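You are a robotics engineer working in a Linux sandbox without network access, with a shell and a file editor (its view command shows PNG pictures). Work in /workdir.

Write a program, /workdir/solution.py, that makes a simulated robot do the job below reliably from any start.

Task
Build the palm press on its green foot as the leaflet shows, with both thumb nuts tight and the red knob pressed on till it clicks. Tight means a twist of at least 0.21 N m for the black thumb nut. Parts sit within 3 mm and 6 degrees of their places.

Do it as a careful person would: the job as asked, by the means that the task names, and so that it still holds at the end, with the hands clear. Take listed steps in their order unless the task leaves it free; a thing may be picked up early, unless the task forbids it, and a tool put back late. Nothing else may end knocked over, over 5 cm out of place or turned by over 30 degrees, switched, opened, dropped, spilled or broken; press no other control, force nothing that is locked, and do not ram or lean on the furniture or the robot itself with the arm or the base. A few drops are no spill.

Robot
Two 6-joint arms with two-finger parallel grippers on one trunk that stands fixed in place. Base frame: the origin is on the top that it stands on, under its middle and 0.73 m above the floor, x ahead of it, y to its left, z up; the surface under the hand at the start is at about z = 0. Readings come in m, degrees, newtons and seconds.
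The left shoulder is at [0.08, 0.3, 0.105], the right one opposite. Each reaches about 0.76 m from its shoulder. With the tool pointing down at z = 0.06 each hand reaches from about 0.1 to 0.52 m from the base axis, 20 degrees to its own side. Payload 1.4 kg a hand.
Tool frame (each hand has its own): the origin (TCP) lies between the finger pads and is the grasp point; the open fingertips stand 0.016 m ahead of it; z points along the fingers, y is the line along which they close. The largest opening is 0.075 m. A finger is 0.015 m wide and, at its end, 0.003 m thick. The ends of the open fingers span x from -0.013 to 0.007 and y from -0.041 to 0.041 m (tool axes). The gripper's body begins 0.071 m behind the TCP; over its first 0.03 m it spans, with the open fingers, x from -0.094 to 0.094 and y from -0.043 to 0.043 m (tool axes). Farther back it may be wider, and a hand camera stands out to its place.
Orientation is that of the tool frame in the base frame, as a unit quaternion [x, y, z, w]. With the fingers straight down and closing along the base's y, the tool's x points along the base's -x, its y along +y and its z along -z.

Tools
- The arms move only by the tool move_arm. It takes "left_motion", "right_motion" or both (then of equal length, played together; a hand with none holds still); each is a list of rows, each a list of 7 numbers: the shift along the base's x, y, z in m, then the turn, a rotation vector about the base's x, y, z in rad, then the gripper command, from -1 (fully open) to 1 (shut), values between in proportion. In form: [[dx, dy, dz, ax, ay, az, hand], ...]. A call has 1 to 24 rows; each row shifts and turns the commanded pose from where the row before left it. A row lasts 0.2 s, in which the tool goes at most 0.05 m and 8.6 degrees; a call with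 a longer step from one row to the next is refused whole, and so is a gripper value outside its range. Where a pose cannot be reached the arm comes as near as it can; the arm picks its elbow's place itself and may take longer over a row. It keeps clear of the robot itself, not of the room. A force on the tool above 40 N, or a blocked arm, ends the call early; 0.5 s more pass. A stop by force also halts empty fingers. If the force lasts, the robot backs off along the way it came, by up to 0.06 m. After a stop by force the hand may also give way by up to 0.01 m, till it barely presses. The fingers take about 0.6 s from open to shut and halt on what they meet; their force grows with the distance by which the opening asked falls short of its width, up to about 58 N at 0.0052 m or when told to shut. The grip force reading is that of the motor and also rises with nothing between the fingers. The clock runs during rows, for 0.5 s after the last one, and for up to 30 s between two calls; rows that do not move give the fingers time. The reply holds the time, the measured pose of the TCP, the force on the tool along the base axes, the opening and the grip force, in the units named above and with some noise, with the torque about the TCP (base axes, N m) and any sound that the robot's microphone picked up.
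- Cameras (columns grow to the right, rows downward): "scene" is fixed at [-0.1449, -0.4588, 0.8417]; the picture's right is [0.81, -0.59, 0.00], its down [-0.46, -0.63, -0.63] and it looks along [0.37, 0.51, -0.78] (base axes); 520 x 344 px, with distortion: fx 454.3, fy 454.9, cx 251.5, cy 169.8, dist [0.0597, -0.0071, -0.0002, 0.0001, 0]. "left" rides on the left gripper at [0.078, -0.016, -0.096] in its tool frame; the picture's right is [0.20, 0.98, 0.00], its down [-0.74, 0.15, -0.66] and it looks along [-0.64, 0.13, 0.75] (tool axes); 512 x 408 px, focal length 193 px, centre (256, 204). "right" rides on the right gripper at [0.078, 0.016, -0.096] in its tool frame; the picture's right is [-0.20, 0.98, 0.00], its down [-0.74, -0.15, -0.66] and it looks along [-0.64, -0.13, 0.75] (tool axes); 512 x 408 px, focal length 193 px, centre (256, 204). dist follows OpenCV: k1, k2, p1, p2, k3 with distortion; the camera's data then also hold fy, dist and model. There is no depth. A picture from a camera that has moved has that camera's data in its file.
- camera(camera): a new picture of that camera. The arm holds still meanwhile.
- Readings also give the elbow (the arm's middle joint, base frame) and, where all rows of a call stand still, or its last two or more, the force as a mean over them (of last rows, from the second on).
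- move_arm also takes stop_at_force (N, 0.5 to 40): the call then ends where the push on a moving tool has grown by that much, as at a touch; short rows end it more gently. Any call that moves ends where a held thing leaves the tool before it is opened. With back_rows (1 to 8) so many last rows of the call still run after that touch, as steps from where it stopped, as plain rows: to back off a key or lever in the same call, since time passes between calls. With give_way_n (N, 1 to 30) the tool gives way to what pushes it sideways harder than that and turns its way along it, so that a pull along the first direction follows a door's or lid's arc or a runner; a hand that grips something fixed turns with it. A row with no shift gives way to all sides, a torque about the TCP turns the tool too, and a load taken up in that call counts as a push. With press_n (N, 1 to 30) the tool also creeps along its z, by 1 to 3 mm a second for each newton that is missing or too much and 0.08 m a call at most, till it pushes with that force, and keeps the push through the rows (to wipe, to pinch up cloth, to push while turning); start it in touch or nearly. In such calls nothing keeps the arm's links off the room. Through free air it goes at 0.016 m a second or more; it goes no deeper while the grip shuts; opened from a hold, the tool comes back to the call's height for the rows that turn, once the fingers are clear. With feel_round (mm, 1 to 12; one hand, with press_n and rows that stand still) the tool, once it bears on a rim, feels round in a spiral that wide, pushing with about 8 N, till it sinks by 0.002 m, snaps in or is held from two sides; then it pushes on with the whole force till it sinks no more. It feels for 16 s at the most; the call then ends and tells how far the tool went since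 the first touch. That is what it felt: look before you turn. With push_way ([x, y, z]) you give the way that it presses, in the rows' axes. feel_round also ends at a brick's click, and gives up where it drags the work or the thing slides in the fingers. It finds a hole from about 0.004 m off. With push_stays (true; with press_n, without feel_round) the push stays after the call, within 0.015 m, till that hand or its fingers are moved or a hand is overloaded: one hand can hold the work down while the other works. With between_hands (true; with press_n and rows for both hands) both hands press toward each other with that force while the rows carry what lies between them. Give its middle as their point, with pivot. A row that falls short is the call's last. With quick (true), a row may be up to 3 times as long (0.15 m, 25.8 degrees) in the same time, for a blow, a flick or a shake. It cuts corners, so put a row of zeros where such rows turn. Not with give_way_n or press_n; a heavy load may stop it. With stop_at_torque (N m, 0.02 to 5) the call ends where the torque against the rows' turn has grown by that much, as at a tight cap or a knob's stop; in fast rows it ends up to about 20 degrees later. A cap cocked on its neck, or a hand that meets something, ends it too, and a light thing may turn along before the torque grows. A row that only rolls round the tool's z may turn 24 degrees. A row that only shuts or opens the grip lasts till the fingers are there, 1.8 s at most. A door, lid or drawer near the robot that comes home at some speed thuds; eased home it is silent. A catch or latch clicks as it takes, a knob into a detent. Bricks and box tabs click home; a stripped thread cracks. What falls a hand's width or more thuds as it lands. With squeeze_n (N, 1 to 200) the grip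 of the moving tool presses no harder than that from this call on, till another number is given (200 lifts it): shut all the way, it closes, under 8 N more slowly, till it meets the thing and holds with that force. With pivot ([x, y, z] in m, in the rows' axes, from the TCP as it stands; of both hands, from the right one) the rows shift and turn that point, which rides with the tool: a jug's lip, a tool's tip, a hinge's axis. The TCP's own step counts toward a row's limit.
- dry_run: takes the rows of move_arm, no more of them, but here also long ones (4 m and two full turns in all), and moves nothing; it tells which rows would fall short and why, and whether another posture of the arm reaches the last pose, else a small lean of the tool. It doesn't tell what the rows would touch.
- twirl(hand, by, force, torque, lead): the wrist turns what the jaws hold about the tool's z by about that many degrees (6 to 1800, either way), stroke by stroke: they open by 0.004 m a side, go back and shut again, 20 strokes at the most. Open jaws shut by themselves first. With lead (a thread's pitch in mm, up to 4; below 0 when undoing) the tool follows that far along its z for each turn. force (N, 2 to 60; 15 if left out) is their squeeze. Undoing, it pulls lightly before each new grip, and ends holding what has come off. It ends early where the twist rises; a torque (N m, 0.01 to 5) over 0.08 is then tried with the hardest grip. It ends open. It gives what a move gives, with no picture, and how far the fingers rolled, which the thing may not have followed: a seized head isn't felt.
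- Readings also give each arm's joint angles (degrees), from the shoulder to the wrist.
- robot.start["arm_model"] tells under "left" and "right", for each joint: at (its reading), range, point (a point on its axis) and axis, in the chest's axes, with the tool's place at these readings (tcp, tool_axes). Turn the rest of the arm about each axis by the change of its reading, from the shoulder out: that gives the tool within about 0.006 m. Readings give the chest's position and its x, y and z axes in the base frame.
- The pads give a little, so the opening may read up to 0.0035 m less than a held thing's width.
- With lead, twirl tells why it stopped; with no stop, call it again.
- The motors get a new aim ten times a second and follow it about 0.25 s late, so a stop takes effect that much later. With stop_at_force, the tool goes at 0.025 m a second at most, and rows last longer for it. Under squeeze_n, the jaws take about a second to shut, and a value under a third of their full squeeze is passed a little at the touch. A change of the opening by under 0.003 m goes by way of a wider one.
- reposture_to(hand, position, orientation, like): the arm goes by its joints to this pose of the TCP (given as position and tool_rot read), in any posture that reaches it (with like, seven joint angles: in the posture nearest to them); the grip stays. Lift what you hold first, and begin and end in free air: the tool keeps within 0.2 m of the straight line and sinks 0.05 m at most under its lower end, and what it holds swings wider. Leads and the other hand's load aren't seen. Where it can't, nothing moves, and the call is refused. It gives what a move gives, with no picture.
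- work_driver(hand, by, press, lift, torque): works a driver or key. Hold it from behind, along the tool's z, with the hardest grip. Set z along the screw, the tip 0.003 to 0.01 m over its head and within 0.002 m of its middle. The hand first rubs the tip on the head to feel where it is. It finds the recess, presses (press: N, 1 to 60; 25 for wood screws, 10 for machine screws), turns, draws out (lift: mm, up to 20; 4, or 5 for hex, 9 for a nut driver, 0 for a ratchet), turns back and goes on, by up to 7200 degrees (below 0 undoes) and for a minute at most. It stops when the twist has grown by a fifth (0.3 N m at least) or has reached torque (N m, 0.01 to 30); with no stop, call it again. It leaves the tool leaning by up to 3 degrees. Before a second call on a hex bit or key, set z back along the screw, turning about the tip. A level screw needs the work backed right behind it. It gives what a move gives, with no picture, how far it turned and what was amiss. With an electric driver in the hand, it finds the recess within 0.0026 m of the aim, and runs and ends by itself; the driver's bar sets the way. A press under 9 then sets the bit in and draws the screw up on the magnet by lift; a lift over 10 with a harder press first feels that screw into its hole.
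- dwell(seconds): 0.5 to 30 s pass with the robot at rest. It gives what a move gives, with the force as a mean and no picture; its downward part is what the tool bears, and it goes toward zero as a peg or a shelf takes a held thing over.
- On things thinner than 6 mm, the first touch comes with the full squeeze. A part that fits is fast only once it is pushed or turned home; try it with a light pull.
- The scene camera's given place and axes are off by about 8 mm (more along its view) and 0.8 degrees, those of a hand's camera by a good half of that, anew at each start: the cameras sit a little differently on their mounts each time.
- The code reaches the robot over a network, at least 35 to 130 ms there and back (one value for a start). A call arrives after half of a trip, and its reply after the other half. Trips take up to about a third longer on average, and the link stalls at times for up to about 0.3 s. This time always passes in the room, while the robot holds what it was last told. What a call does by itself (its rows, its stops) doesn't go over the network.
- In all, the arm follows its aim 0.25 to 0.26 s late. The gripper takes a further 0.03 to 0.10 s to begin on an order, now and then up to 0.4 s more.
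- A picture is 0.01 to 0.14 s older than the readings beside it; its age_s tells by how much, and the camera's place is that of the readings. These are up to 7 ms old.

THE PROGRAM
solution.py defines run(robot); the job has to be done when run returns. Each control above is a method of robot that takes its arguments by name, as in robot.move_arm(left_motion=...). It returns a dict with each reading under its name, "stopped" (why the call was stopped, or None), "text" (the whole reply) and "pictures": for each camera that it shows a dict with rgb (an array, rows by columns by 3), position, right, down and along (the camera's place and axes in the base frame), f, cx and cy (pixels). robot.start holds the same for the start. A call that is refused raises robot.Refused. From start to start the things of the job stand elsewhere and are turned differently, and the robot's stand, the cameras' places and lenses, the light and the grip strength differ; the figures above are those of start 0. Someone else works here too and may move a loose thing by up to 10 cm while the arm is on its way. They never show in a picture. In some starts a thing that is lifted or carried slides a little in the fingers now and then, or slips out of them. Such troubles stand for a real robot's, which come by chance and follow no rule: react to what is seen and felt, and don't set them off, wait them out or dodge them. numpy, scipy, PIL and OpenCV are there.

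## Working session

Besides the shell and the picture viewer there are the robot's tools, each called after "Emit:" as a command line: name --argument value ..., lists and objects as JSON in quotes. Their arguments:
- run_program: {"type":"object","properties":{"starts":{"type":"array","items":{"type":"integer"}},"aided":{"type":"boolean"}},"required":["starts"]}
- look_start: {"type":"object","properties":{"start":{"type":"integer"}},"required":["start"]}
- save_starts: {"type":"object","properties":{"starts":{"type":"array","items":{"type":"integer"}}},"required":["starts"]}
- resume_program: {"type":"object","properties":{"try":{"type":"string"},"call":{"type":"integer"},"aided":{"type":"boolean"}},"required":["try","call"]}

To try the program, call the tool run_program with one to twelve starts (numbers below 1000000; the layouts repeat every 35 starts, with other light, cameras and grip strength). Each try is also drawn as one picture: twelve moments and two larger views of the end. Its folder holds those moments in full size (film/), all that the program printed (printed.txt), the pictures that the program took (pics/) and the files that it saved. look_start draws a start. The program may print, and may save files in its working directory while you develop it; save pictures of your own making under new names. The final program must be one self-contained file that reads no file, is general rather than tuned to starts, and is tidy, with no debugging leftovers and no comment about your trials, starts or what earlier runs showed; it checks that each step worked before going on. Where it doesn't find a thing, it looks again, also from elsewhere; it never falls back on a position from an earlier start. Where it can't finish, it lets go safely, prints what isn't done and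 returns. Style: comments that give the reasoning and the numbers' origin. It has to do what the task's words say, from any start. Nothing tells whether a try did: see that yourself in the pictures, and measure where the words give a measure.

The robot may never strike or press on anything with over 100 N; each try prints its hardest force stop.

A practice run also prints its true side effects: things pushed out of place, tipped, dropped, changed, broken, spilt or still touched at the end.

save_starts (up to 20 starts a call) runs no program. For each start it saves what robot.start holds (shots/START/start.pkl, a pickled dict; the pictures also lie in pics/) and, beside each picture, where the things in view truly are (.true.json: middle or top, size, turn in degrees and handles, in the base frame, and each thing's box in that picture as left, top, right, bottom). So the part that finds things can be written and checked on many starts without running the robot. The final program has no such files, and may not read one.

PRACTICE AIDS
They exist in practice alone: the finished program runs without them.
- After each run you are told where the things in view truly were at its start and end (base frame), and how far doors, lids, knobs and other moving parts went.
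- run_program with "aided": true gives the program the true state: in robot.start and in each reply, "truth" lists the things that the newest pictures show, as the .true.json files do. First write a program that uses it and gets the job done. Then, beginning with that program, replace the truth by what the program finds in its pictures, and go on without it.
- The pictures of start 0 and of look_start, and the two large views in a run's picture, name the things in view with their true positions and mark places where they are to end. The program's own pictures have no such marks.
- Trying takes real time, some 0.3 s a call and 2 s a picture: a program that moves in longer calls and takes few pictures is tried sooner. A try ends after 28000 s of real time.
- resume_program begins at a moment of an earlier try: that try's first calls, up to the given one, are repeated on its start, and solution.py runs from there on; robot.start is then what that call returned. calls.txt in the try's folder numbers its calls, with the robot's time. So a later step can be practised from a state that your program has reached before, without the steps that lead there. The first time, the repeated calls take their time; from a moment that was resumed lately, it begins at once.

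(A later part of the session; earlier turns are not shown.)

```bash
cd /workdir && ls src && wc -l src/* && cat build.py && cat e2.py
```

```text
a_geometry.py
b_shapes.py
c_arm.py
d_vision.py
e_calibration.py
f_search.py
g_motion.py
h_grasp.py
i_job.py
   97 src/a_geometry.py
  211 src/b_shapes.py
  211 src/c_arm.py
  217 src/d_vision.py
  188 src/e_calibration.py
  191 src/f_search.py
  166 src/g_motion.py
  187 src/h_grasp.py
  360 src/i_job.py
 1828 total
import sys,glob
mode=sys.argv[1]
s=''.join(open(f).read() for f in sorted(glob.glob('/workdir/src/*.py')))
if mode=='final':
    open('/workdir/solution.py','w').write('\n'.join(l for l in s.split('\n') if '#DBG' not in l).rstrip()+'\n')
else:
    s+=''.join(open(f).read() for f in sys.argv[2:])+open('/workdir/dev.py').read()
    open('/workdir/sol_dev.py','w').write(s)
    if mode=='dev': open('/workdir/solution.py','w').write(s)
def run(robot):
    job = Job(robot)
    job.survey()
    for kind, x in STEPS:
        checkpoint(job, 'before', kind, x)
        job.fit(kind, x)
    checkpoint(job, 'end')
    job.park()
```

```bash
cd /workdir && cat src/i_job.py
```

```text
# ---------------------------------------------------------------- the job

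# Joint angles of the left arm; the right one mirrors them. The lookouts together show the
# whole bench from above, with the hand high up and well inside the bench's edges.
RAISED = DEG * np.array([0, -15, 97, 80, 0, 0])
PARKED = DEG * np.array([10, -38, 100, 45, 0, 0])
LOOKOUTS = DEG * np.array([
    (-15, -15, 97, 80, 0, 0), (-40, -15, 97, 84, 0, -60), (5, 0, 82, 84, 0, -40),
    (-10, -15, 97, 84, 20, -75), (-10, -25, 105, 84, 20, -110), (-50, -25, 105, 84, -20, 40),
    (-30, 0, 82, 84, 0, 75), (-15, -25, 105, 84, -20, 110), (20, -15, 97, 84, -20, 110),
    (20, -15, 97, 84, -20, 40)])
# How freely a fit may move a part in the fingers, which centre it and square it along y,
# and a part whose place is known but for the calibration's last errors.
HELD = [1.5 * MM, 0.3 * MM, 1.5 * MM, 0.3 * DEG, 2 * DEG, 0.3 * DEG]
KNOWN = [0.8 * MM, 0.8 * MM, 0.5 * MM, 0.1 * DEG, 0.1 * DEG, 0.2 * DEG]
WELL_MET = 0.2  # a part that is there has a third or more of its edges met, bare bench a tenth

# The leaflet's steps: the part, and how far along the foot its seat lies.
STEPS = [("die", 0), ("sleeve", -0.05), ("sleeve", 0.05), ("bridge", 0), ("nut", -0.05),
         ("nut", 0.05), ("spring", 0), ("ram", 0), ("knob", 0)]
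RECEIVERS = {"nut": "bridge", "spring": "bridge", "ram": "bridge", "knob": "ram"}  # else the foot
THREAD_PITCH, THREAD_LENGTH = 1.25 * MM, 7.5 * MM
# Joint friction alone reads as a twist of up to 0.12 N m. A squeeze of 15 N slips at about
# 0.23 N m, so it runs a nut down without harm. Tight is the task's 0.21, that friction and a margin.
SEATED_TWIST, TIGHT_TWIST, RUNNING_SQUEEZE, FULL_SQUEEZE = 0.17, 0.4, 15, 200


class Job:
    """The two arms at work on the bench, one at a time while the other is parked."""

    def __init__(self, robot):
        self.arms = [Arm(robot, name) for name in ("left", "right")]
        self.bench = None

    def park(self):
        parked = self.arm.mirrored(PARKED)
        if abs(self.arm.aim - parked).max() > 5 * DEG:
            travel(self.bench, self.arm, self.arm.tool_for(parked))

    def use(self, arm):
        if arm is not self.arm:
            self.park()
            self.arm = arm

    # ------------------------------------------------------------ looking

    def survey(self):
        """Look over the bench, calibrate the arms on the foot, and find the parts."""
        views = []
        for arm in self.arms:
            arm.send(arm.rows_through([arm.joints + DEG * np.array([0, -10, 0, 3, 0, 0]), RAISED]))
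            arm.restate_aim(arm.mirrored(LOOKOUTS[0]))
        for arm in self.arms:
            for joints in arm.mirrored(LOOKOUTS):
                drive(arm, [joints], rest=2)
                views.append(arm.look())
            drive(arm, [arm.mirrored(PARKED)])
            measure_bench_colour(arm, views[-len(LOOKOUTS):])
        foot = spot_foot(views)

        def surely_clear(arm, joints):
            tool = arm.tool_for(joints)
            front = carry(tool, hand_surface(WIDEST))[:, 0].max()
            return (front < max(foot.place[0] + 0.06, 0.44) and tool[0, 3] > 0.14
                    and arm.side * tool[1, 3] > -0.14)

        for arm in self.arms:
            for joints in viewpoints(arm, foot.place + 0.03 * UP, 7, surely_clear):
                path = route(arm, arm.goal, arm.tool_for(joints), 0.17)
                if arm.can_follow(path):
                    drive(arm, path, rest=2, learn=True)
                    views.append(arm.look())
            drive(arm, route(arm, arm.goal, arm.tool_for(arm.mirrored(PARKED)), 0.17))
        agreeing = calibrate(self.arms, views, foot)
        note('calibrated', agreeing, foot.frame[:2])  #DBG
        self.bench = Bench(views, foot)
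        self.bench.find_missing(views)

    def search(self):
        """Look for the parts whose place is unknown: first where they were, then all over."""
        bench, views = self.bench, []
        missing = [part for part in bench.parts if part.frame is None]
        spots = [part.lost_near * (1, 1, 0) for part in missing if part.lost_near is not None]
        spots += [np.array([x, bench.foot.place[1] + y, 0]) for x in (0.42, 0.14, 0.28)
                  for y in (0.09, -0.09, 0.27, -0.27)]
        for spot in spots:
            if all(part.frame is not None for part in bench.parts):
                return
            self.use(min(self.arms, key=lambda arm: abs(norm(spot - arm.base) - 0.33)))
            set_opening(self.arm, WIDEST, 1)
            for joints in viewpoints(self.arm, spot + 0.03 * UP, 3,
                                     lambda arm, joints: clearance(bench, arm, joints) > 0.025, lowest=0.14):
                travel(bench, self.arm, self.arm.tool_for(joints), rest=2)
                views.append(self.arm.look())
            bench.find_missing(views)
        if any(part.frame is None for part in bench.parts):
            raise Failed("not found")

    def measure(self, view, thing, spreads, reaches=(4, 3, 2, 2), about=None, start=None):
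        """A thing's pose by one view, and the share of its edges that are met there."""
        moved, met = fit_thing(Thing(thing.kind, thing.frame if start is None else start), [view],
                               spreads, reaches, self.bench.things(thing), about)
        if start is None: note('measure', thing.kind, (step_between(thing.frame, moved.frame) / ([MM] * 3 + [DEG] * 3)).round(1), met, debug_view(view, moved))  #DBG
        return moved.frame, met

    def measure_held(self, view):
        """Measure the part in the fingers; it may have slid down or swung between the pads."""
        arm, part = self.arm, self.arm.held
        pads = arm.tool @ pose(PAD)
        slides = [pose(-down * MM * UP) for down in (0, 4, 8)] + [
            pads @ step([aside * MM, 0, 0, 0, swing * DEG, 0]) @ inverse(pads)
            for aside, swing in ((-4, 0), (4, 0), (0, -7), (0, 7))]
        fits = [self.measure(view, part, HELD, (8, 6, 4, 3, 2, 2), pads,
                             slide @ arm.tool @ arm.in_hand) for slide in slides]
        part.frame, met = max(fits, key=lambda fit: fit[1] * (1.2 if fit is fits[0] else 1))
        note('held', part.kind, (step_between(arm.tool @ arm.in_hand, part.frame) / ([MM] * 3 + [DEG] * 3)).round(1), np.round([f[1] for f in fits], 2), debug_view(view, part))  #DBG
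        if not arm.grips(part) or met < WELL_MET:
            raise Failed(f"the {part.kind} is not seen in the fingers")
        arm.in_hand = inverse(arm.tool) @ part.frame

    @staticmethod
    def lose(part, why):
        part.lost_near, part.frame, part.fitted = part.middle, None, False
        return Failed(f"the {part.kind} {why}")

    # ------------------------------------------------------------ handling

    def above(self, part, tool, gap):
        """The tool's pose, raised till the fingertips are by a gap higher than the part."""
        return raised(tool, part.top + gap + 16 * MM - tool[2, 3])

    def pick(self, grasp):
        self.use(grasp.arm)
        arm, part, on_part = self.arm, grasp.part, inverse(grasp.in_hand)
        part.frame = grasp.lift
        arm.barred.append(arm.joints_for(part.frame @ on_part))
        set_opening(arm, HANDLING[part.kind].width + SPARE, 1, squeeze_n=FULL_SQUEEZE)
        travel(self.bench, arm, self.above(part, part.frame @ on_part, 0.02), rest=2, learn=True)
        part.frame, met = self.measure(arm.look(), part, STANDING, (6, 4, 3, 2, 2))
        if met < WELL_MET or norm(part.place - grasp.lift[:3, 3]) > 6 * MM:
            raise self.lose(part, "is no longer where it was")
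        tool = part.frame @ on_part
        if not arm.can_follow(straight(arm, arm.goal, tool)):
            raise Failed(f"the {arm.name} arm would meet the robot at the {part.kind}")
        glide(arm, self.above(part, tool, 6 * MM), 0.04, rest=2, learn=True)
        glide(arm, tool, rest=2, learn=True)
        home_in(arm, PAD, carry(tool, PAD), 0.7 * MM)
        arm.in_hand = inverse(arm.tool) @ part.frame
        arm.in_hand[1, 3] = 0
        set_opening(arm, 0, 4)
        note('gripped', part.kind, arm.opening / MM, arm.reply[arm.name + '_finger_force'])  #DBG
        if not arm.grips(part):
            raise self.lose(part, "was missed by the fingers")
        arm.held = part
        glide(arm, raised(arm.goal, 0.03), 0.06, rest=1)
        self.measure_held(arm.look())
        arm.barred.pop()

    def let_go(self, frame, spreads):
        """Open, draw back, and see that the part stays in this pose."""
        arm, part = self.arm, self.arm.held
        drive(arm, [arm.joints])  # a strained arm would jump as the fingers open
        arm.held, part.frame = None, frame
        set_opening(arm, HANDLING[part.kind].width + RELEASE)
        glide(arm, self.above(part, arm.goal, 0.02), rest=1)
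        seen, met = self.measure(arm.look(), part, spreads, (6, 4, 3, 2, 2))
        if met < WELL_MET:
            raise self.lose(part, "has not stayed where it was put")
        return seen

    def set_down(self, frame):
        """Leave the held part on the bench; a squat one may then tip onto its nearest face."""
        arm, part = self.arm, self.arm.held
        travel(self.bench, arm, raised(frame, 0.012) @ inverse(arm.in_hand), rest=2, learn=True)
        self.measure_held(arm.look())
        glide(arm, raised(frame, 4 * MM) @ inverse(arm.in_hand), 0.02, rest=2, learn=True)
        glide(arm, raised(frame, -MM) @ inverse(arm.in_hand), 0.01, rest=1)
        part.frame = self.let_go(frame, STANDING)

    def start_in(self, seat):
        """Bring the held part to its seat and start it there; returns the seat as it is seen.

        The part is dipped 6 mm by the shoulder alone. If it stays up on the rim, which the soft
        arm feels as a few newtons, it is lifted and dipped again a little to the side.
        """
        arm, part, bench = self.arm, self.arm.held, self.bench
        sizes = HANDLING[part.kind]
        depth, rise = sizes.entry - sizes.home, sizes.approach - sizes.home
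        receiver = next(thing for thing in bench.things()
                        if thing.kind == RECEIVERS.get(part.kind, "foot"))
        travel(bench, arm, raised(seat, rise + 8 * MM) @ inverse(arm.in_hand))
        for attempt in range(9):
            if attempt % 3 == 0:
                glide(arm, raised(seat, rise) @ inverse(arm.in_hand), 0.02, rest=2,
                      learn=attempt == 0)
                if attempt == 0: checkpoint(self, 'hover', part.kind, seat)  #DBG
                view = arm.look()
                self.measure_held(view)
                seen = self.measure(view, receiver, KNOWN)[0] @ inverse(receiver.frame) @ seat
            tip = arm.in_hand[:3, 3]
            sink = point_slopes(arm, tip)[:, 1]
            aside = turn(2.4 * attempt * UP)[0] * 0.5 * MM * np.sqrt(attempt)  # a sunflower spiral
            hover = pose(depth * UP + aside + 4 * MM * sink / sink[2]) @ seen
            glide(arm, hover @ inverse(arm.in_hand), rest=2, learn=attempt == 0)
            home_in(arm, tip, hover[:3, 3], 0.4 * MM)
            note('hover', self.short_of(seen) / MM, turn_of(arm.tool @ arm.in_hand @ inverse(seen)) / DEG)  #DBG
            drive(arm, [arm.joints - np.eye(6)[1] * down * MM / sink[2] for down in range(2, 11, 2)],
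                  rest=1)
            note('tap', part.kind, attempt, self.short_of(seen) / MM, depth / MM, arm.reply[arm.name + '_wrist_force'])  #DBG
            if self.short_of(seen)[2] < depth - 3 * MM:
                return seen
        raise Failed(f"the {part.kind} does not go in")

    def short_of(self, seat):
        return (self.arm.tool @ self.arm.in_hand - seat)[:3, 3]

    def press_on(self, seat):
        """Press the knob ever harder till it clicks, then let the spring lift the ram again."""
        arm = self.arm
        for force in range(3, 37, 3):
            if "snap" in arm.heard or "click" in arm.heard:
                break
            below = raised(seat, self.short_of(seat)[2] - 2 * MM)
            drive(arm, [arm.joints_for(below @ inverse(arm.in_hand))], rest=1, push=force)
            note('press', force, self.short_of(seat) / MM, arm.reply[arm.name + '_wrist_force'], arm.heard)  #DBG
        else:
            raise Failed("the knob has not clicked")

    def put_in(self, seat):
        arm, part = self.arm, self.arm.held
        arm.barred.append(arm.joints_for(seat @ inverse(arm.in_hand)))
        arm.heard = ""
        seen = self.start_in(seat)
        if part.kind == "knob":
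            self.press_on(seen)
        for push in (0, 4, 8):
            glide(arm, raised(seen, -MM) @ inverse(arm.in_hand), 0.04, rest=1, push=push)
            note('home', part.kind, push, self.short_of(seen) / MM, arm.reply[arm.name + '_wrist_force'])  #DBG
            if self.short_of(seen)[2] > 2 * MM:
                self.measure_held(arm.look())
            if self.short_of(seen)[2] < 2.5 * MM:
                break
        else:
            raise Failed(f"the {part.kind} sticks above its seat")
        part.fitted = True
        self.let_go(seat, KNOWN)

    def screw(self, nut):
        """Run a nut down with a light grip, then tighten it in small steps with the hardest."""
        top = HANDLING["nut"].home
        arm, stroke = choose_stroke(self.bench, self.arms, nut, nut.place[2] - top + THREAD_LENGTH)
        if len(stroke) < 5:
            raise Failed("there is no room to turn the nut")
        note('stroke', arm.name, len(stroke), np.arccos(-stroke[0][2, 2]) / DEG)  #DBG
        self.use(arm)
        opening, begun_at = HANDLING["nut"].width + SPARE, nut.place[2]

        def path(tools, lower=0.0):
            return [arm.joints_for(raised(tool, nut.place[2] - begun_at - lower)) for tool in tools]

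        set_opening(arm, opening, 1)
        travel(self.bench, arm, self.above(nut, stroke[0], 0.01))
        glide(arm, stroke[0], 0.04, rest=2, learn=True)
        turns, seated, tight = 0, False, False
        while not tight and turns < 9:
            set_opening(arm, 0, 1 + 3 * seated, squeeze_n=FULL_SQUEEZE if seated else RUNNING_SQUEEZE)
            if not arm.grips(nut):
                raise Failed("the fingers have missed the nut")
            rows = 1 if seated else len(stroke) // 2
            twists = []  #DBG
            for done in range(1, len(stroke), rows):
                tools = stroke[done:done + rows]
                # For its first turn the nut is pressed down a little, so that the thread takes.
                drive(arm, path(tools, 1.5 * MM * (turns < 1)), rest=int(seated))
                turns += len(tools) * STROKE_STEP / (2 * np.pi)
                nut.frame[2, 3] = max(begun_at - turns * THREAD_PITCH, top - THREAD_LENGTH)
                twist = arm.reply[arm.name + "_torque"][2]
                twists.append(twist)  #DBG
                if twist >= (TIGHT_TWIST if seated else SEATED_TWIST):
                    tight, seated = seated, True
                    break
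            note('turned', turns, twists, arm.opening / MM, arm.reply[arm.name + '_finger_force'], (arm.tool - arm.goal)[:3, 3] / MM)  #DBG
            drive(arm, [arm.joints])
            set_opening(arm, opening, 1 + seated)
            if not tight:
                drive(arm, path(stroke[:done + rows][::-1]))
        glide(arm, self.above(nut, arm.goal, 0.02))
        arm.restate_aim(arm.target)  # so many rows add up to an error of about half a degree
        nut.frame[2, 3] = top - THREAD_LENGTH
        seen, met = self.measure(arm.look(), nut, KNOWN)
        if not tight or met < WELL_MET:
            raise Failed("a nut has not come down tight on the bridge")

    def recover(self):
        """After a mishap: draw the hand back, and set down what it still holds."""
        arm, part = self.arm, self.arm.held
        if part and not arm.grips(part):
            part.frame, arm.held = arm.tool @ arm.in_hand, None
            print(self.lose(part, "has slipped out of the fingers"))
        if not arm.held and arm.grip == 1:
            set_opening(arm, arm.opening + RELEASE)
        glide(arm, raised(arm.tool, 0.04))
        arm.restate_aim(arm.target)
        checkpoint(self, 'trouble')  #DBG
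        if arm.held:
            tilts = sum(STOPOVER_TILTS.get(part.kind, [[0]]), [])
            frame = best_pose(self.bench, arm, part, self.bench.stopovers(part, self.arms, tilts),
                              arm.in_hand, 0.03, RELEASE)[1]
            self.set_down(frame)

    def persist(self, action, *arguments):
        """Repeat an action till it reports that it is done, recovering from each mishap."""
        trouble = None
        for _ in range(8):
            try:
                if trouble:
                    self.recover()
                    trouble = None
                self.search()
                if action(*arguments):
                    for arm in self.arms:
                        arm.barred.clear()
                    return
            except Failed as mishap:
                trouble = mishap
                print(trouble)
                note('TROUBLE', trouble)  #DBG
        raise Failed("too many mishaps")

    def bring(self, kind, seat):
        """Make one move toward getting a part of this kind onto its seat; True once it is there."""
        bench = self.bench
        if any(part.fitted and norm(part.place - seat[:3, 3]) < 3 * MM and part.kind == kind
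               for part in bench.parts):
            return True
        hidden = [part for part in bench.loose() if part.kind in RECEIVERS and kind not in RECEIVERS
                  and norm(part.place - bench.foot.place) < 0.15
                  and press_would_hide(bench, self.arms, part)]
        grasp, direct = hidden and grasp_for_stopover(bench, self.arms, hidden[0]), False
        if not (grasp and grasp.merit):
            grasp, direct = next_grasp(bench, self.arms,
                                       [part for part in bench.loose() if part.kind == kind], seat)
        note('grasp', grasp.part.kind, grasp.merit, grasp.arm.name, carry(inverse(grasp.in_hand), PAD) / MM, np.arctan2(grasp.in_hand[2, 0], -grasp.in_hand[2, 2]) / DEG, direct or grasp.put[:3, 3])  #DBG
        self.pick(grasp)
        if direct:
            self.put_in(grasp.put)
        else:
            self.set_down(grasp.put)
        return direct

    def fit(self, kind, along):
        seat = self.bench.foot.frame @ pose([along, 0, HANDLING[kind].home])
        self.persist(self.bring, kind, seat)
        if kind == "nut":
            nut = min(self.bench.parts, key=lambda part: norm(part.place - seat[:3, 3]))
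            checkpoint(self, 'screw', along)  #DBG
            self.persist(lambda: self.screw(nut) or True)
```

```bash
cd /workdir && cat src/a_geometry.py src/b_shapes.py src/c_arm.py
```

```text
"""Build the palm press: die, two sleeves, bridge, two thumb nuts, spring, ram, knob.

The fits are about half a millimetre wide, while the arms are soft, sticky and read
several degrees wrong. So each arm first calibrates itself by looking at the foot, the
parts are found in those same pictures, and every part is measured again by the hand's
camera before it is gripped and before it is put in.

Units are m, rad, N and s. A pose is a 4 x 4 matrix. "The room" is the base frame, pinned
to the foot where that was first seen.
"""
import collections
import contextlib
import functools
import itertools

import cv2
import numpy as np
from scipy.ndimage import median_filter, minimum_filter1d
from scipy.spatial.transform import Rotation

MM = 1e-3
DEG = np.pi / 180
UP = np.array([0.0, 0.0, 1.0])


class Failed(Exception):
    """A step did not work out; the text says what was seen or felt."""


# ---------------------------------------------------------------- geometry

def turn(vector):
    """The rotation matrix of a rotation vector."""
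    return cv2.Rodrigues(np.array(vector, float))[0]


def turn_of(matrix):
    """The rotation vector of a rotation matrix or a pose."""
    return Rotation.from_matrix(matrix[:3, :3]).as_rotvec()


def pose(place=(0, 0, 0), axes=None):
    result = np.eye(4)
    result[:3, 3] = place
    if axes is not None:
        result[:3, :3] = axes
    return result


def inverse(frame):
    return pose(-frame[:3, 3] @ frame[:3, :3], frame[:3, :3].T)


def carry(frame, points):
    """Points given in a frame, as seen from outside it."""
    return np.asarray(points) @ frame[:3, :3].T + frame[:3, 3]


def step(six):
    """The pose of a shift and a rotation vector."""
    return pose(six[:3], turn(six[3:]))


def step_between(first, second):
    """The six numbers for which first @ step(six) is second."""
    change = inverse(first) @ second
    return np.r_[change[:3, 3], turn_of(change)]


def step_outside(frame):
    """The matrix that restates a small step of a frame as a step outside it."""
    axes = frame[:3, :3]
    return np.block([[axes, np.cross(frame[:3, 3], axes.T).T], [0 * axes, axes]])


def raised(frame, height):
    return pose(height * UP) @ frame


def spun(frame, angle):
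    return frame @ pose(axes=turn(angle * UP))


def blend(first, second, share):
    return first @ step(share * step_between(first, second))


def norm(vector):
    return np.linalg.norm(vector, axis=-1)


def hand_axes(heading, tilt, lean=0.0):
    """Fingers down, swung forward by tilt toward the heading, and sideways by lean."""
    return (turn(heading * UP) @ turn([lean, 0, 0]) @ turn([0, -tilt, 0])
            @ np.diag([-1.0, 1.0, -1.0]))


# ---------------------------------------------------------------- shapes

def line_points(start, end, count):
    """Points along a line, each with the line's direction."""
    start, end = np.array(start, float), np.array(end, float)
    shares = np.arange(1, count + 1)[:, None] / (count + 1)
    return np.c_[start + shares * (end - start),
                 np.tile((end - start) / norm(end - start), (count, 1))]


def circle_points(x, y, z, radius):
    """Points round a level circle, about 2.5 mm apart, each with its tangent."""
    angle = np.linspace(0, 2 * np.pi, max(12, int(radius / 0.4 / MM)), endpoint=False)
    cos, sin = np.cos(angle), np.sin(angle)
    return np.c_[x + radius * cos, y + radius * sin, z + 0 * cos, -sin, cos, 0 * cos]


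def slab(starts, ways, low, high):
    """Where rays enter and leave the space between two values of one coordinate."""
    one, other = (low - starts) / ways, (high - starts) / ways
    return np.minimum(one, other), np.maximum(one, other)


def outside_distance(*beyond):
    """Signed distance from a solid, given how far points lie beyond each pair of faces."""
    beyond = np.array(beyond)
    return np.sqrt(np.square(np.maximum(beyond, 0)).sum(0)) + np.minimum(beyond.max(0), 0)


SKIN = 0.15 * MM  # solids shrink by this in sight tests, so as not to hide their own edges


class Round:
    """An upright cylinder, given in mm, with a bore that shows as a circle on its top."""

    def __init__(self, radius, low, high, bore=0, x=0, y=0):
        self.radius, self.low, self.high, self.bore, self.x, self.y = (
            MM * np.array([radius, low, high, bore, x, y]))

    def edges(self, eye):
        x, y, radius = self.x, self.y, self.radius
        found = [circle_points(x, y, z, radius) for z in (self.low, self.high)]
        if self.bore:
            found.append(circle_points(x, y, self.high, self.bore))
        facing = np.arctan2(eye[1] - y, eye[0] - x)
        aside = np.arccos(radius / max(np.hypot(eye[0] - x, eye[1] - y), radius))
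        count = max(2, int((self.high - self.low) / (3.5 * MM)))
        for angle in (facing - aside, facing + aside):
            at = x + radius * np.cos(angle), y + radius * np.sin(angle)
            found.append(line_points((*at, self.low), (*at, self.high), count))
        return np.vstack(found)

    def hides(self, points, eye):
        ways = eye - points + 1e-12
        enter, leave = slab(points[:, 2], ways[:, 2], self.low + SKIN, self.high - SKIN)
        off, ways = points[:, :2] - (self.x, self.y), ways[:, :2]
        a, b = (ways * ways).sum(1), (off * ways).sum(1)
        c = (off * off).sum(1) - (self.radius - SKIN) ** 2
        root = np.sqrt(np.maximum(b * b - a * c, 0))
        enter, leave = np.maximum(enter, (-b - root) / a), np.minimum(leave, (root - b) / a)
        return np.minimum(leave, 1) > np.maximum(enter, 0)

    def beside(self, x, y):
        return [np.hypot(x - self.x, y - self.y) - self.radius]


class Block:
    """An upright box about the z axis, given in mm by its half sizes and two heights."""

    def __init__(self, half_x, half_y, low, high):
        self.half_x, self.half_y, self.low, self.high = MM * np.array([half_x, half_y, low, high])

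    def edges(self, _eye):
        corners = np.array([(1, 1), (-1, 1), (-1, -1), (1, -1)]) * (self.half_x, self.half_y)
        found = []
        for one, other in zip(corners, np.roll(corners, 1, 0)):
            count = int(norm(one - other) / (4 * MM))
            found += [line_points((*one, z), (*other, z), count) for z in (self.low, self.high)]
            found.append(line_points((*one, self.low), (*one, self.high), 3))
        return np.vstack(found)

    def hides(self, points, eye):
        enter, leave = slab(points, eye - points + 1e-12,
                            np.array([-self.half_x, -self.half_y, self.low]) + SKIN,
                            np.array([self.half_x, self.half_y, self.high]) - SKIN)
        return np.minimum(leave.min(1), 1) > np.maximum(enter.max(1), 0)

    def beside(self, x, y):
        return [abs(x) - self.half_x, abs(y) - self.half_y]


# The kit's dimensions, measured photogrammetrically. Each origin is the middle of the
# underside. Foot and bridge are long along their x.
SHAPES = {
    "foot": [Block(84.9, 44.9, 0.6, 17.9), Round(13.2, 17.8, 17.9)]
    + [Round(3.7, 17.9, 108.3, x=x) for x in (-50, 50)]
    + [Round(3.9, 108.3, 122.4, x=x) for x in (-50, 50)]
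    + [Round(5.1, 17.9, 22.1, x=x, y=y) for x in (-74.1, 74.1) for y in (-33, 33)],
    "die": [Round(12.6, 0.4, 20.2, bore=10.3)],
    "sleeve": [Round(11, 0.4, 75, bore=4.5)],
    "bridge": [Block(67.9, 18, 0.4, 16), Round(8.8, 16, 24.2, bore=6.6)]
    + [Round(4.2, 15.9, 16, x=x) for x in (-50, 50)],
    "nut": [Round(14.7, 5.3, 14.8, bore=3.9), Round(8, 0.4, 5.3)],
    "spring": [Round(11.3, 0.4, 30, bore=9.5)],
    "ram": [Round(5.8, 0.4, 82.2), Round(14, 82.2, 89.6), Round(4.9, 89.6, 100.4)],
    "knob": [Round(11.2, 0.4, 16.3), Round(20.8, 16.3, 25.2)],
    "press": [Block(68, 20, 0, 124)],  # the room that the built press takes
    # The camera mast and the arms' turrets, as wide as dry_run keeps a hand away from them.
    "robot": [Round(55, 0, 65), Round(25, 65, 900)]
    + [Round(radius, 0, high, x=60, y=y) for radius, high in ((78, 100), (56, 165))
       for y in (-300, 300)],
}


class Thing:
    """A piece of the kit and where it is believed to be (None while that is unknown)."""

    def __init__(self, kind, frame=None):
        self.kind, self.frame, self.solids = kind, frame, SHAPES[kind]
        self.hull = np.vstack([solid.edges(UP)[:, :3] for solid in self.solids])
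        self.height, self.reach = self.hull[:, 2].max(), norm(self.hull).max()
        self.fitted = False
        self.lost_near = None

    @property
    def place(self):
        return self.frame[:3, 3]

    @property
    def upright(self):
        return self.frame[2, 2] > np.cos(15 * DEG)

    @property
    def middle(self):
        return carry(self.frame, self.height / 2 * UP)

    @property
    def top(self):
        return carry(self.frame, self.hull)[:, 2].max()

    def resting(self, place, axes):
        """The pose with these axes in which it rests with its middle above a place."""
        turned = (self.hull - self.height / 2 * UP) @ axes.T
        return pose(place - turned[:, 2].min() * UP, axes) @ pose(-self.height / 2 * UP)

    def edges(self, eye):
        """Points on the edges and outlines as seen from the eye, and their tangents."""
        eye = carry(inverse(self.frame), eye)
        found = np.vstack([solid.edges(eye) for solid in self.solids])
        return carry(self.frame, found[:, :3]), found[:, 3:] @ self.frame[:3, :3].T

    def hides(self, points, eye):
        back = inverse(self.frame)
        points, eye = carry(back, points), carry(back, eye)
        return np.any([solid.hides(points, eye) for solid in self.solids], axis=0)

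    def distance(self, points):
        """The hands come from above, so all that lies under an upright solid counts as in it."""
        x, y, z = carry(inverse(self.frame), points).T
        under = np.inf if self.upright else 0
        return np.min([outside_distance(*solid.beside(x, y),
                                        np.maximum(z - solid.high, solid.low - under - z))
                       for solid in self.solids], axis=0)


WIDEST = 0.075
PAD = MM * np.array([-2, 0, 6])  # the middle of the pads' ends, in the tool frame
# A finger is a blade. Its sections in mm, measured with the other hand's camera:
# tool z, least and greatest tool x, and thickness outward from the pad.
FINGER_SECTIONS = MM * np.array([(15.7, -6.3, 5.4, 3.0), (-12, -30, 6, 7.6), (-30, -46, 6, 15.2),
                                 (-44, -66, 6, 21), (-52, -92, 6, 24), (-71, -92, 6, 25)])
# Straight stretches of a finger's outline in its own camera: (x, from the pad, z) in mm.
FINGER_OUTLINE = [((5.39, 0, 15.63), (5.39, 3.04, 15.63), 1),
                  ((5.39, 3.04, 15.63), (5.94, 7.62, -12.02), 10),
                  ((5.94, 7.62, -12.02), (6.03, 23.74, -50.69), 16),
                  ((-6.28, 0, 15.62), (-45.47, 1.78, -30.0), 14)]


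def hand_pieces(opening):
    """Fingers, slide plate and motor as convex pieces, 2 x 2 x 2 corners in the tool frame."""
    pieces = []
    for side in (-1, 1):
        rings = [[[(x, side * (opening / 2 + y), z) for x in (least, most)] for y in (0, thick)]
                 for z, least, most, thick in FINGER_SECTIONS]
        pieces += [np.array(pair) for pair in zip(rings, rings[1:])]
    return pieces + [box_corners((-94, 6), (-43, 43), (-88, -71)),
                     box_corners((-73, -15), (-29, 29), (-195, -88))]


def box_corners(xs, ys, zs):
    return MM * np.array(list(itertools.product(xs, ys, zs)), float).reshape(2, 2, 2, 3)


@functools.lru_cache(maxsize=32)
def hand_surface(opening):
    """Points on the whole hand with its camera, too close for a stud to pass between them."""
    rails = box_corners((-94, 6), (-43, 43), (-71, -58))
    camera = box_corners((70, 102), (-38, 38), (-127, -90))
    bracket = box_corners((-15, 70), (-22, 22), (-122, -105))
    found = []
    for corners in hand_pieces(opening) + [rails, camera, bracket]:
        for axis in range(3):
            first, second = np.moveaxis(corners, axis, 0)
            count = int(norm(second - first).max() / (8 * MM)) + 2
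            corners = np.linspace(first, second, count, axis=axis)
        outer = np.ones(corners.shape[:3], bool)
        outer[1:-1, 1:-1, 1:-1] = False
        found.append(corners[outer])
    return np.unique(np.vstack(found).round(4), axis=0)


# ---------------------------------------------------------------- the arms

# Link lengths as robot.start["arm_model"] gives them. Joints here: yaw, shoulder, elbow,
# wrist pitch, wrist swing and roll, signed alike for both arms. The limits keep some
# degrees from the stops.
UPPER_ARM, FOREARM, WRIST = 0.264, np.array([0.245, 0, 0.06]), 0.074
SHOULDER_AHEAD, WRIST_TO_TCP = 0.02, np.array([0.044, 0, 0.1662])
LOWEST = DEG * np.array([-145, -85, 5, -85, -85, -110])
HIGHEST = DEG * np.array([145, 115, 172, 85, 85, 110])
FINGERS_DOWN = hand_axes(0, 0)

# A joint is a spring (N m per rad) toward its aim and sticks till that is some tenths of a
# degree away. These values were fitted to the readings after small steps.
STIFFNESS = np.array([80, 80, 80, 10, 10, 10])
FRICTION = DEG * np.array([0.39, 0.45, 0.82, 0.68, 0.73, 0.6])
FRICTION_PER_LOAD = DEG * np.array([0, 0.09, 0, 0, 0, 0])

# What lies between the readings and the truth, as 5 rows of 6: joint zero errors, the
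# camera's error on its mount, the error of the arm's base, flex (rad per N m) and play.
# Typical values and spreads are from calibrating this type of arm on the foot.
USUAL_ERRORS = np.array([np.zeros(6), np.zeros(6), [0, 0, 0, 0, -1.2 * DEG, 0],
                         DEG * np.array([0, 0.045, 0.06, 0.27, 0.4, 0.15]),
                         DEG * np.array([0.18, 0.05, 0.03, 0.02, 0.05, 0.05])])
ERROR_SPREADS = np.array([DEG * np.array([3, 0.6, 0.6, 2, 2, 4]),
                          [6 * MM] * 3 + [0.4 * DEG] * 3,
                          [25 * MM, 25 * MM, 5 * MM, 0.3 * DEG, 0.5 * DEG, 0.3 * DEG],
                          DEG * np.array([0.001, 0.015, 0.03, 0.07, 0.1, 0.1]),
                          DEG * np.array([0.03, 0.02, 0.02, 0.02, 0.02, 0.02])])


def chain(base, joints):
    """The tool's pose, and a point on each joint's axis with that axis."""
    links = [([0, 0, 0], 2, 0), ([SHOULDER_AHEAD, 0, 0], 1, 0), (UPPER_ARM * UP, 1, np.pi / 2),
             (FOREARM, 1, np.pi / 2), (-WRIST * UP, 0, 0), ([0, 0, 0], 2, 0)]
    place, axes, points, ways = base, np.eye(3), [], []
    for (link, axis, straight), angle in zip(links, joints):
        place = place + axes @ link
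        points.append(place)
        ways.append(axes[:, axis])
        axes = axes @ turn(np.eye(3)[axis] * (angle - straight))
    axes = axes @ FINGERS_DOWN
    return pose(place + axes @ WRIST_TO_TCP, axes), np.array(points), np.array(ways)


def jacobian(base, joints):
    """Shift of the TCP and turn of the tool for each joint's turn."""
    tool, points, ways = chain(base, joints)
    return np.c_[np.cross(ways, tool[:3, 3] - points), ways].T


def unchain(base, tool):
    """The elbow-up joint angles for a pose; one too far away gets a straight elbow."""
    wrist = carry(tool, -WRIST_TO_TCP) - base
    yaw = np.arctan2(wrist[1], wrist[0])
    rest = turn(-yaw * UP) @ tool[:3, :3] @ FINGERS_DOWN
    pitch = np.arctan2(rest[0, 2], rest[2, 2])
    out = np.hypot(*wrist[:2]) - SHOULDER_AHEAD + WRIST * np.sin(pitch)
    up = wrist[2] + WRIST * np.cos(pitch)
    fore = norm(FOREARM)
    cos = (out ** 2 + up ** 2 - UPPER_ARM ** 2 - fore ** 2) / (2 * UPPER_ARM * fore)
    bend = np.arccos(np.clip(cos, -1, 1))
    shoulder = np.arctan2(out, up) - np.arctan2(fore * np.sin(bend),
                                                UPPER_ARM + fore * np.cos(bend))
    elbow = bend + np.arctan2(FOREARM[2], FOREARM[0])
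    return np.array([yaw, shoulder, elbow, pitch + np.pi - shoulder - elbow,
                     -np.arcsin(np.clip(rest[1, 2], -1, 1)), np.arctan2(rest[1, 0], rest[1, 1])])


def spare_angle(joints):
    """How far the joints are from their limits; the elbow is kept from going straight."""
    return min((joints - LOWEST).min(), (HIGHEST - joints).min(), joints[2] - 28 * DEG)


def weight_torques(base, joints):
    """The arm's own weight on each joint; the masses are rough, the fitted flex scales them."""
    tool, points, ways = chain(base, joints)
    masses = np.array([0, 1.5, 1.0, 0.47, 0.4, 0.7])
    middles = np.vstack([(points[:4] + points[1:5]) / 2,
                         points[4] + np.array([[0, 0, 0.02], [0.008, 0, 0.08]]) @ tool[:3, :3].T])
    moments = np.array([masses[i:] @ (middles[i:] - points[i]) for i in range(6)])
    return 9.81 * (ways[:, 1] * moments[:, 0] - ways[:, 0] * moments[:, 1])


class Arm:
    """One arm: its readings, its calibration and the aim that its motors were last given."""

    def __init__(self, robot, name):
        self.robot, self.name = robot, name
        self.side = 1 if name == "left" else -1
        self.base = np.array([0.06, 0.3 * self.side, 0.105])
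        self.errors = USUAL_ERRORS.copy()
        self.take_reading(robot.start)
        self.aim = self.target = self.joints  # what the motors are told, and what is meant
        self.trims = np.zeros((2, 6))  # learnt additions to the lead, for turning either way
        self.grip = -1.0
        self.heard = ""
        self.barred = []  # joint angles at which the arm has been blocked
        self.held = self.in_hand = None  # the part in the fingers and its pose in the tool frame
        self.given_mount = inverse(chain(self.base, self.joints)[0]) @ camera_pose(
            robot.start["pictures"][name])

    def take_reading(self, reply):
        """Joint angles come in steps of 0.1 degree; the TCP's reading (0.1 mm) sharpens them."""
        self.reply = reply
        yaw, shoulder, _, elbow, pitch, swing, roll = reply[self.name + "_joint angles"]
        joints = DEG * np.array([-self.side * yaw, shoulder, elbow, pitch,
                                 self.side * (swing - 90), self.side * roll])
        miss = reply[self.name + "_position"] - chain(self.base, joints)[0][:3, 3]
        slopes = jacobian(self.base, joints)[:3]
        trust = (0.12 * MM / (0.04 * DEG)) ** 2
        self.joints = joints + slopes.T @ np.linalg.solve(slopes @ slopes.T + trust * np.eye(3),
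                                                          miss)
        self.opening = reply[self.name + "_gripper_width"]

    def mirrored(self, joints):
        return joints * (self.side, 1, 1, 1, self.side, self.side)

    def posture(self):
        """All that the true pose depends on: joints, their load, and the side of their play."""
        return (self.joints, weight_torques(self.base, self.joints),
                np.tanh((self.aim - self.joints) / (0.23 * DEG)))

    def stand(self, errors):
        return pose(self.base) @ step(errors[2]) @ pose(-self.base)

    def tool_at(self, posture, errors):
        joints, load, side = posture
        true_joints = joints + errors[0] + errors[3] * load - errors[4] * side
        return self.stand(errors) @ chain(self.base, true_joints)[0]

    def mount(self, errors):
        return self.given_mount @ step(errors[1])

    @property
    def tool(self):
        """Where the tool truly is in the room."""
        return self.tool_at(self.posture(), self.errors)

    def tool_for(self, joints):
        """Where the tool truly is at these joint readings."""
        return self.tool_at((joints, weight_torques(self.base, joints), 0), self.errors)

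    @property
    def goal(self):
        """The pose that the tool is meant to have."""
        return self.tool_for(self.target)

    def lead(self, joints, sides):
        """How far beyond the joints the aim has to lie to turn them these ways (1, 0 or -1)."""
        friction = FRICTION + FRICTION_PER_LOAD * abs(weight_torques(self.base, joints))
        return sides * friction + (self.trims * [1 + sides, 1 - sides]).mean(0)

    def joints_for(self, tool):
        """The joint readings at which the tool truly has this pose."""
        joints = unchain(self.base, inverse(self.stand(self.errors)) @ tool)
        return joints - self.errors[0] - self.errors[3] * weight_torques(self.base, joints)

    def motion(self, aims):
        """The argument of move_arm or dry_run that gives the motors one aim per row."""
        tools = [chain(self.base, aim)[0] for aim in [self.aim, *aims]]
        return {self.name + "_motion": [
            np.r_[after[:3, 3] - before[:3, 3], turn_of(after @ inverse(before)),
                  self.grip].tolist() for before, after in zip(tools, tools[1:])]}

    def can_follow(self, path):
        """Whether the robot's guard against meeting itself lets the arm take this path."""
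        thinned = path[::-(len(path) // 24 + 1)][::-1]
        return "fall short" not in self.robot.dry_run(**self.motion(thinned))["text"]

    def send(self, aims, **options):
        """Play the aims. Whatever ends a call early also sets the aim to where the arm is."""
        aims = np.clip(aims, LOWEST - 2 * DEG, HIGHEST + 2 * DEG)
        for first in range(0, len(aims), 24):
            batch = aims[first:first + 24]
            self.take_reading(self.robot.move_arm(**self.motion(batch), **options))
            self.aim = batch[-1]
            self.heard += self.reply.get("heard") or ""
            if self.reply["stopped"] or "out of reach" in self.reply["text"]:
                self.aim = self.target = self.joints
                raise Failed(f"{self.name} arm: {self.reply['stopped'] or 'out of reach'}")

    def rows_through(self, corners, pace=1.0):
        """Aims from corner to corner in joint space, within a row's 50 mm and 8.6 degrees."""
        aims = [self.aim]
        for corner in corners:
            start, change = aims[-1], corner - aims[-1]
            speeds = np.array([jacobian(self.base, start + share * change) @ change
                               for share in np.linspace(0, 1, 5)])
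            need = max(norm(speeds[:, :3]).max() / 0.046, norm(speeds[:, 3:]).max() / (8 * DEG))
            count = int(need / pace) + 1
            aims += [start + change * (i + 1) / count for i in range(count)]
        return aims[1:]

    def restate_aim(self, joints):
        """Rows are relative; this absolute move makes the motors' aim known."""
        tool = chain(self.base, joints)[0]
        with contextlib.suppress(self.robot.Refused):  # close to the robot's body it declines
            self.take_reading(self.robot.reposture_to(
                hand=self.name, position=tool[:3, 3].tolist(),
                orientation=Rotation.from_matrix(tool[:3, :3]).as_quat().tolist(),
                like=self.reply[self.name + "_joint angles"]))
            self.aim = self.target = joints

    def grips(self, part):
        """Whether the shut fingers stand at the part's width, less what the pads give."""
        return abs(self.opening + 1.5 * MM - HANDLING[part.kind].width) < 3 * MM

    def look(self):
        return View(self, self.robot.camera(camera=self.name)["pictures"][self.name])
```

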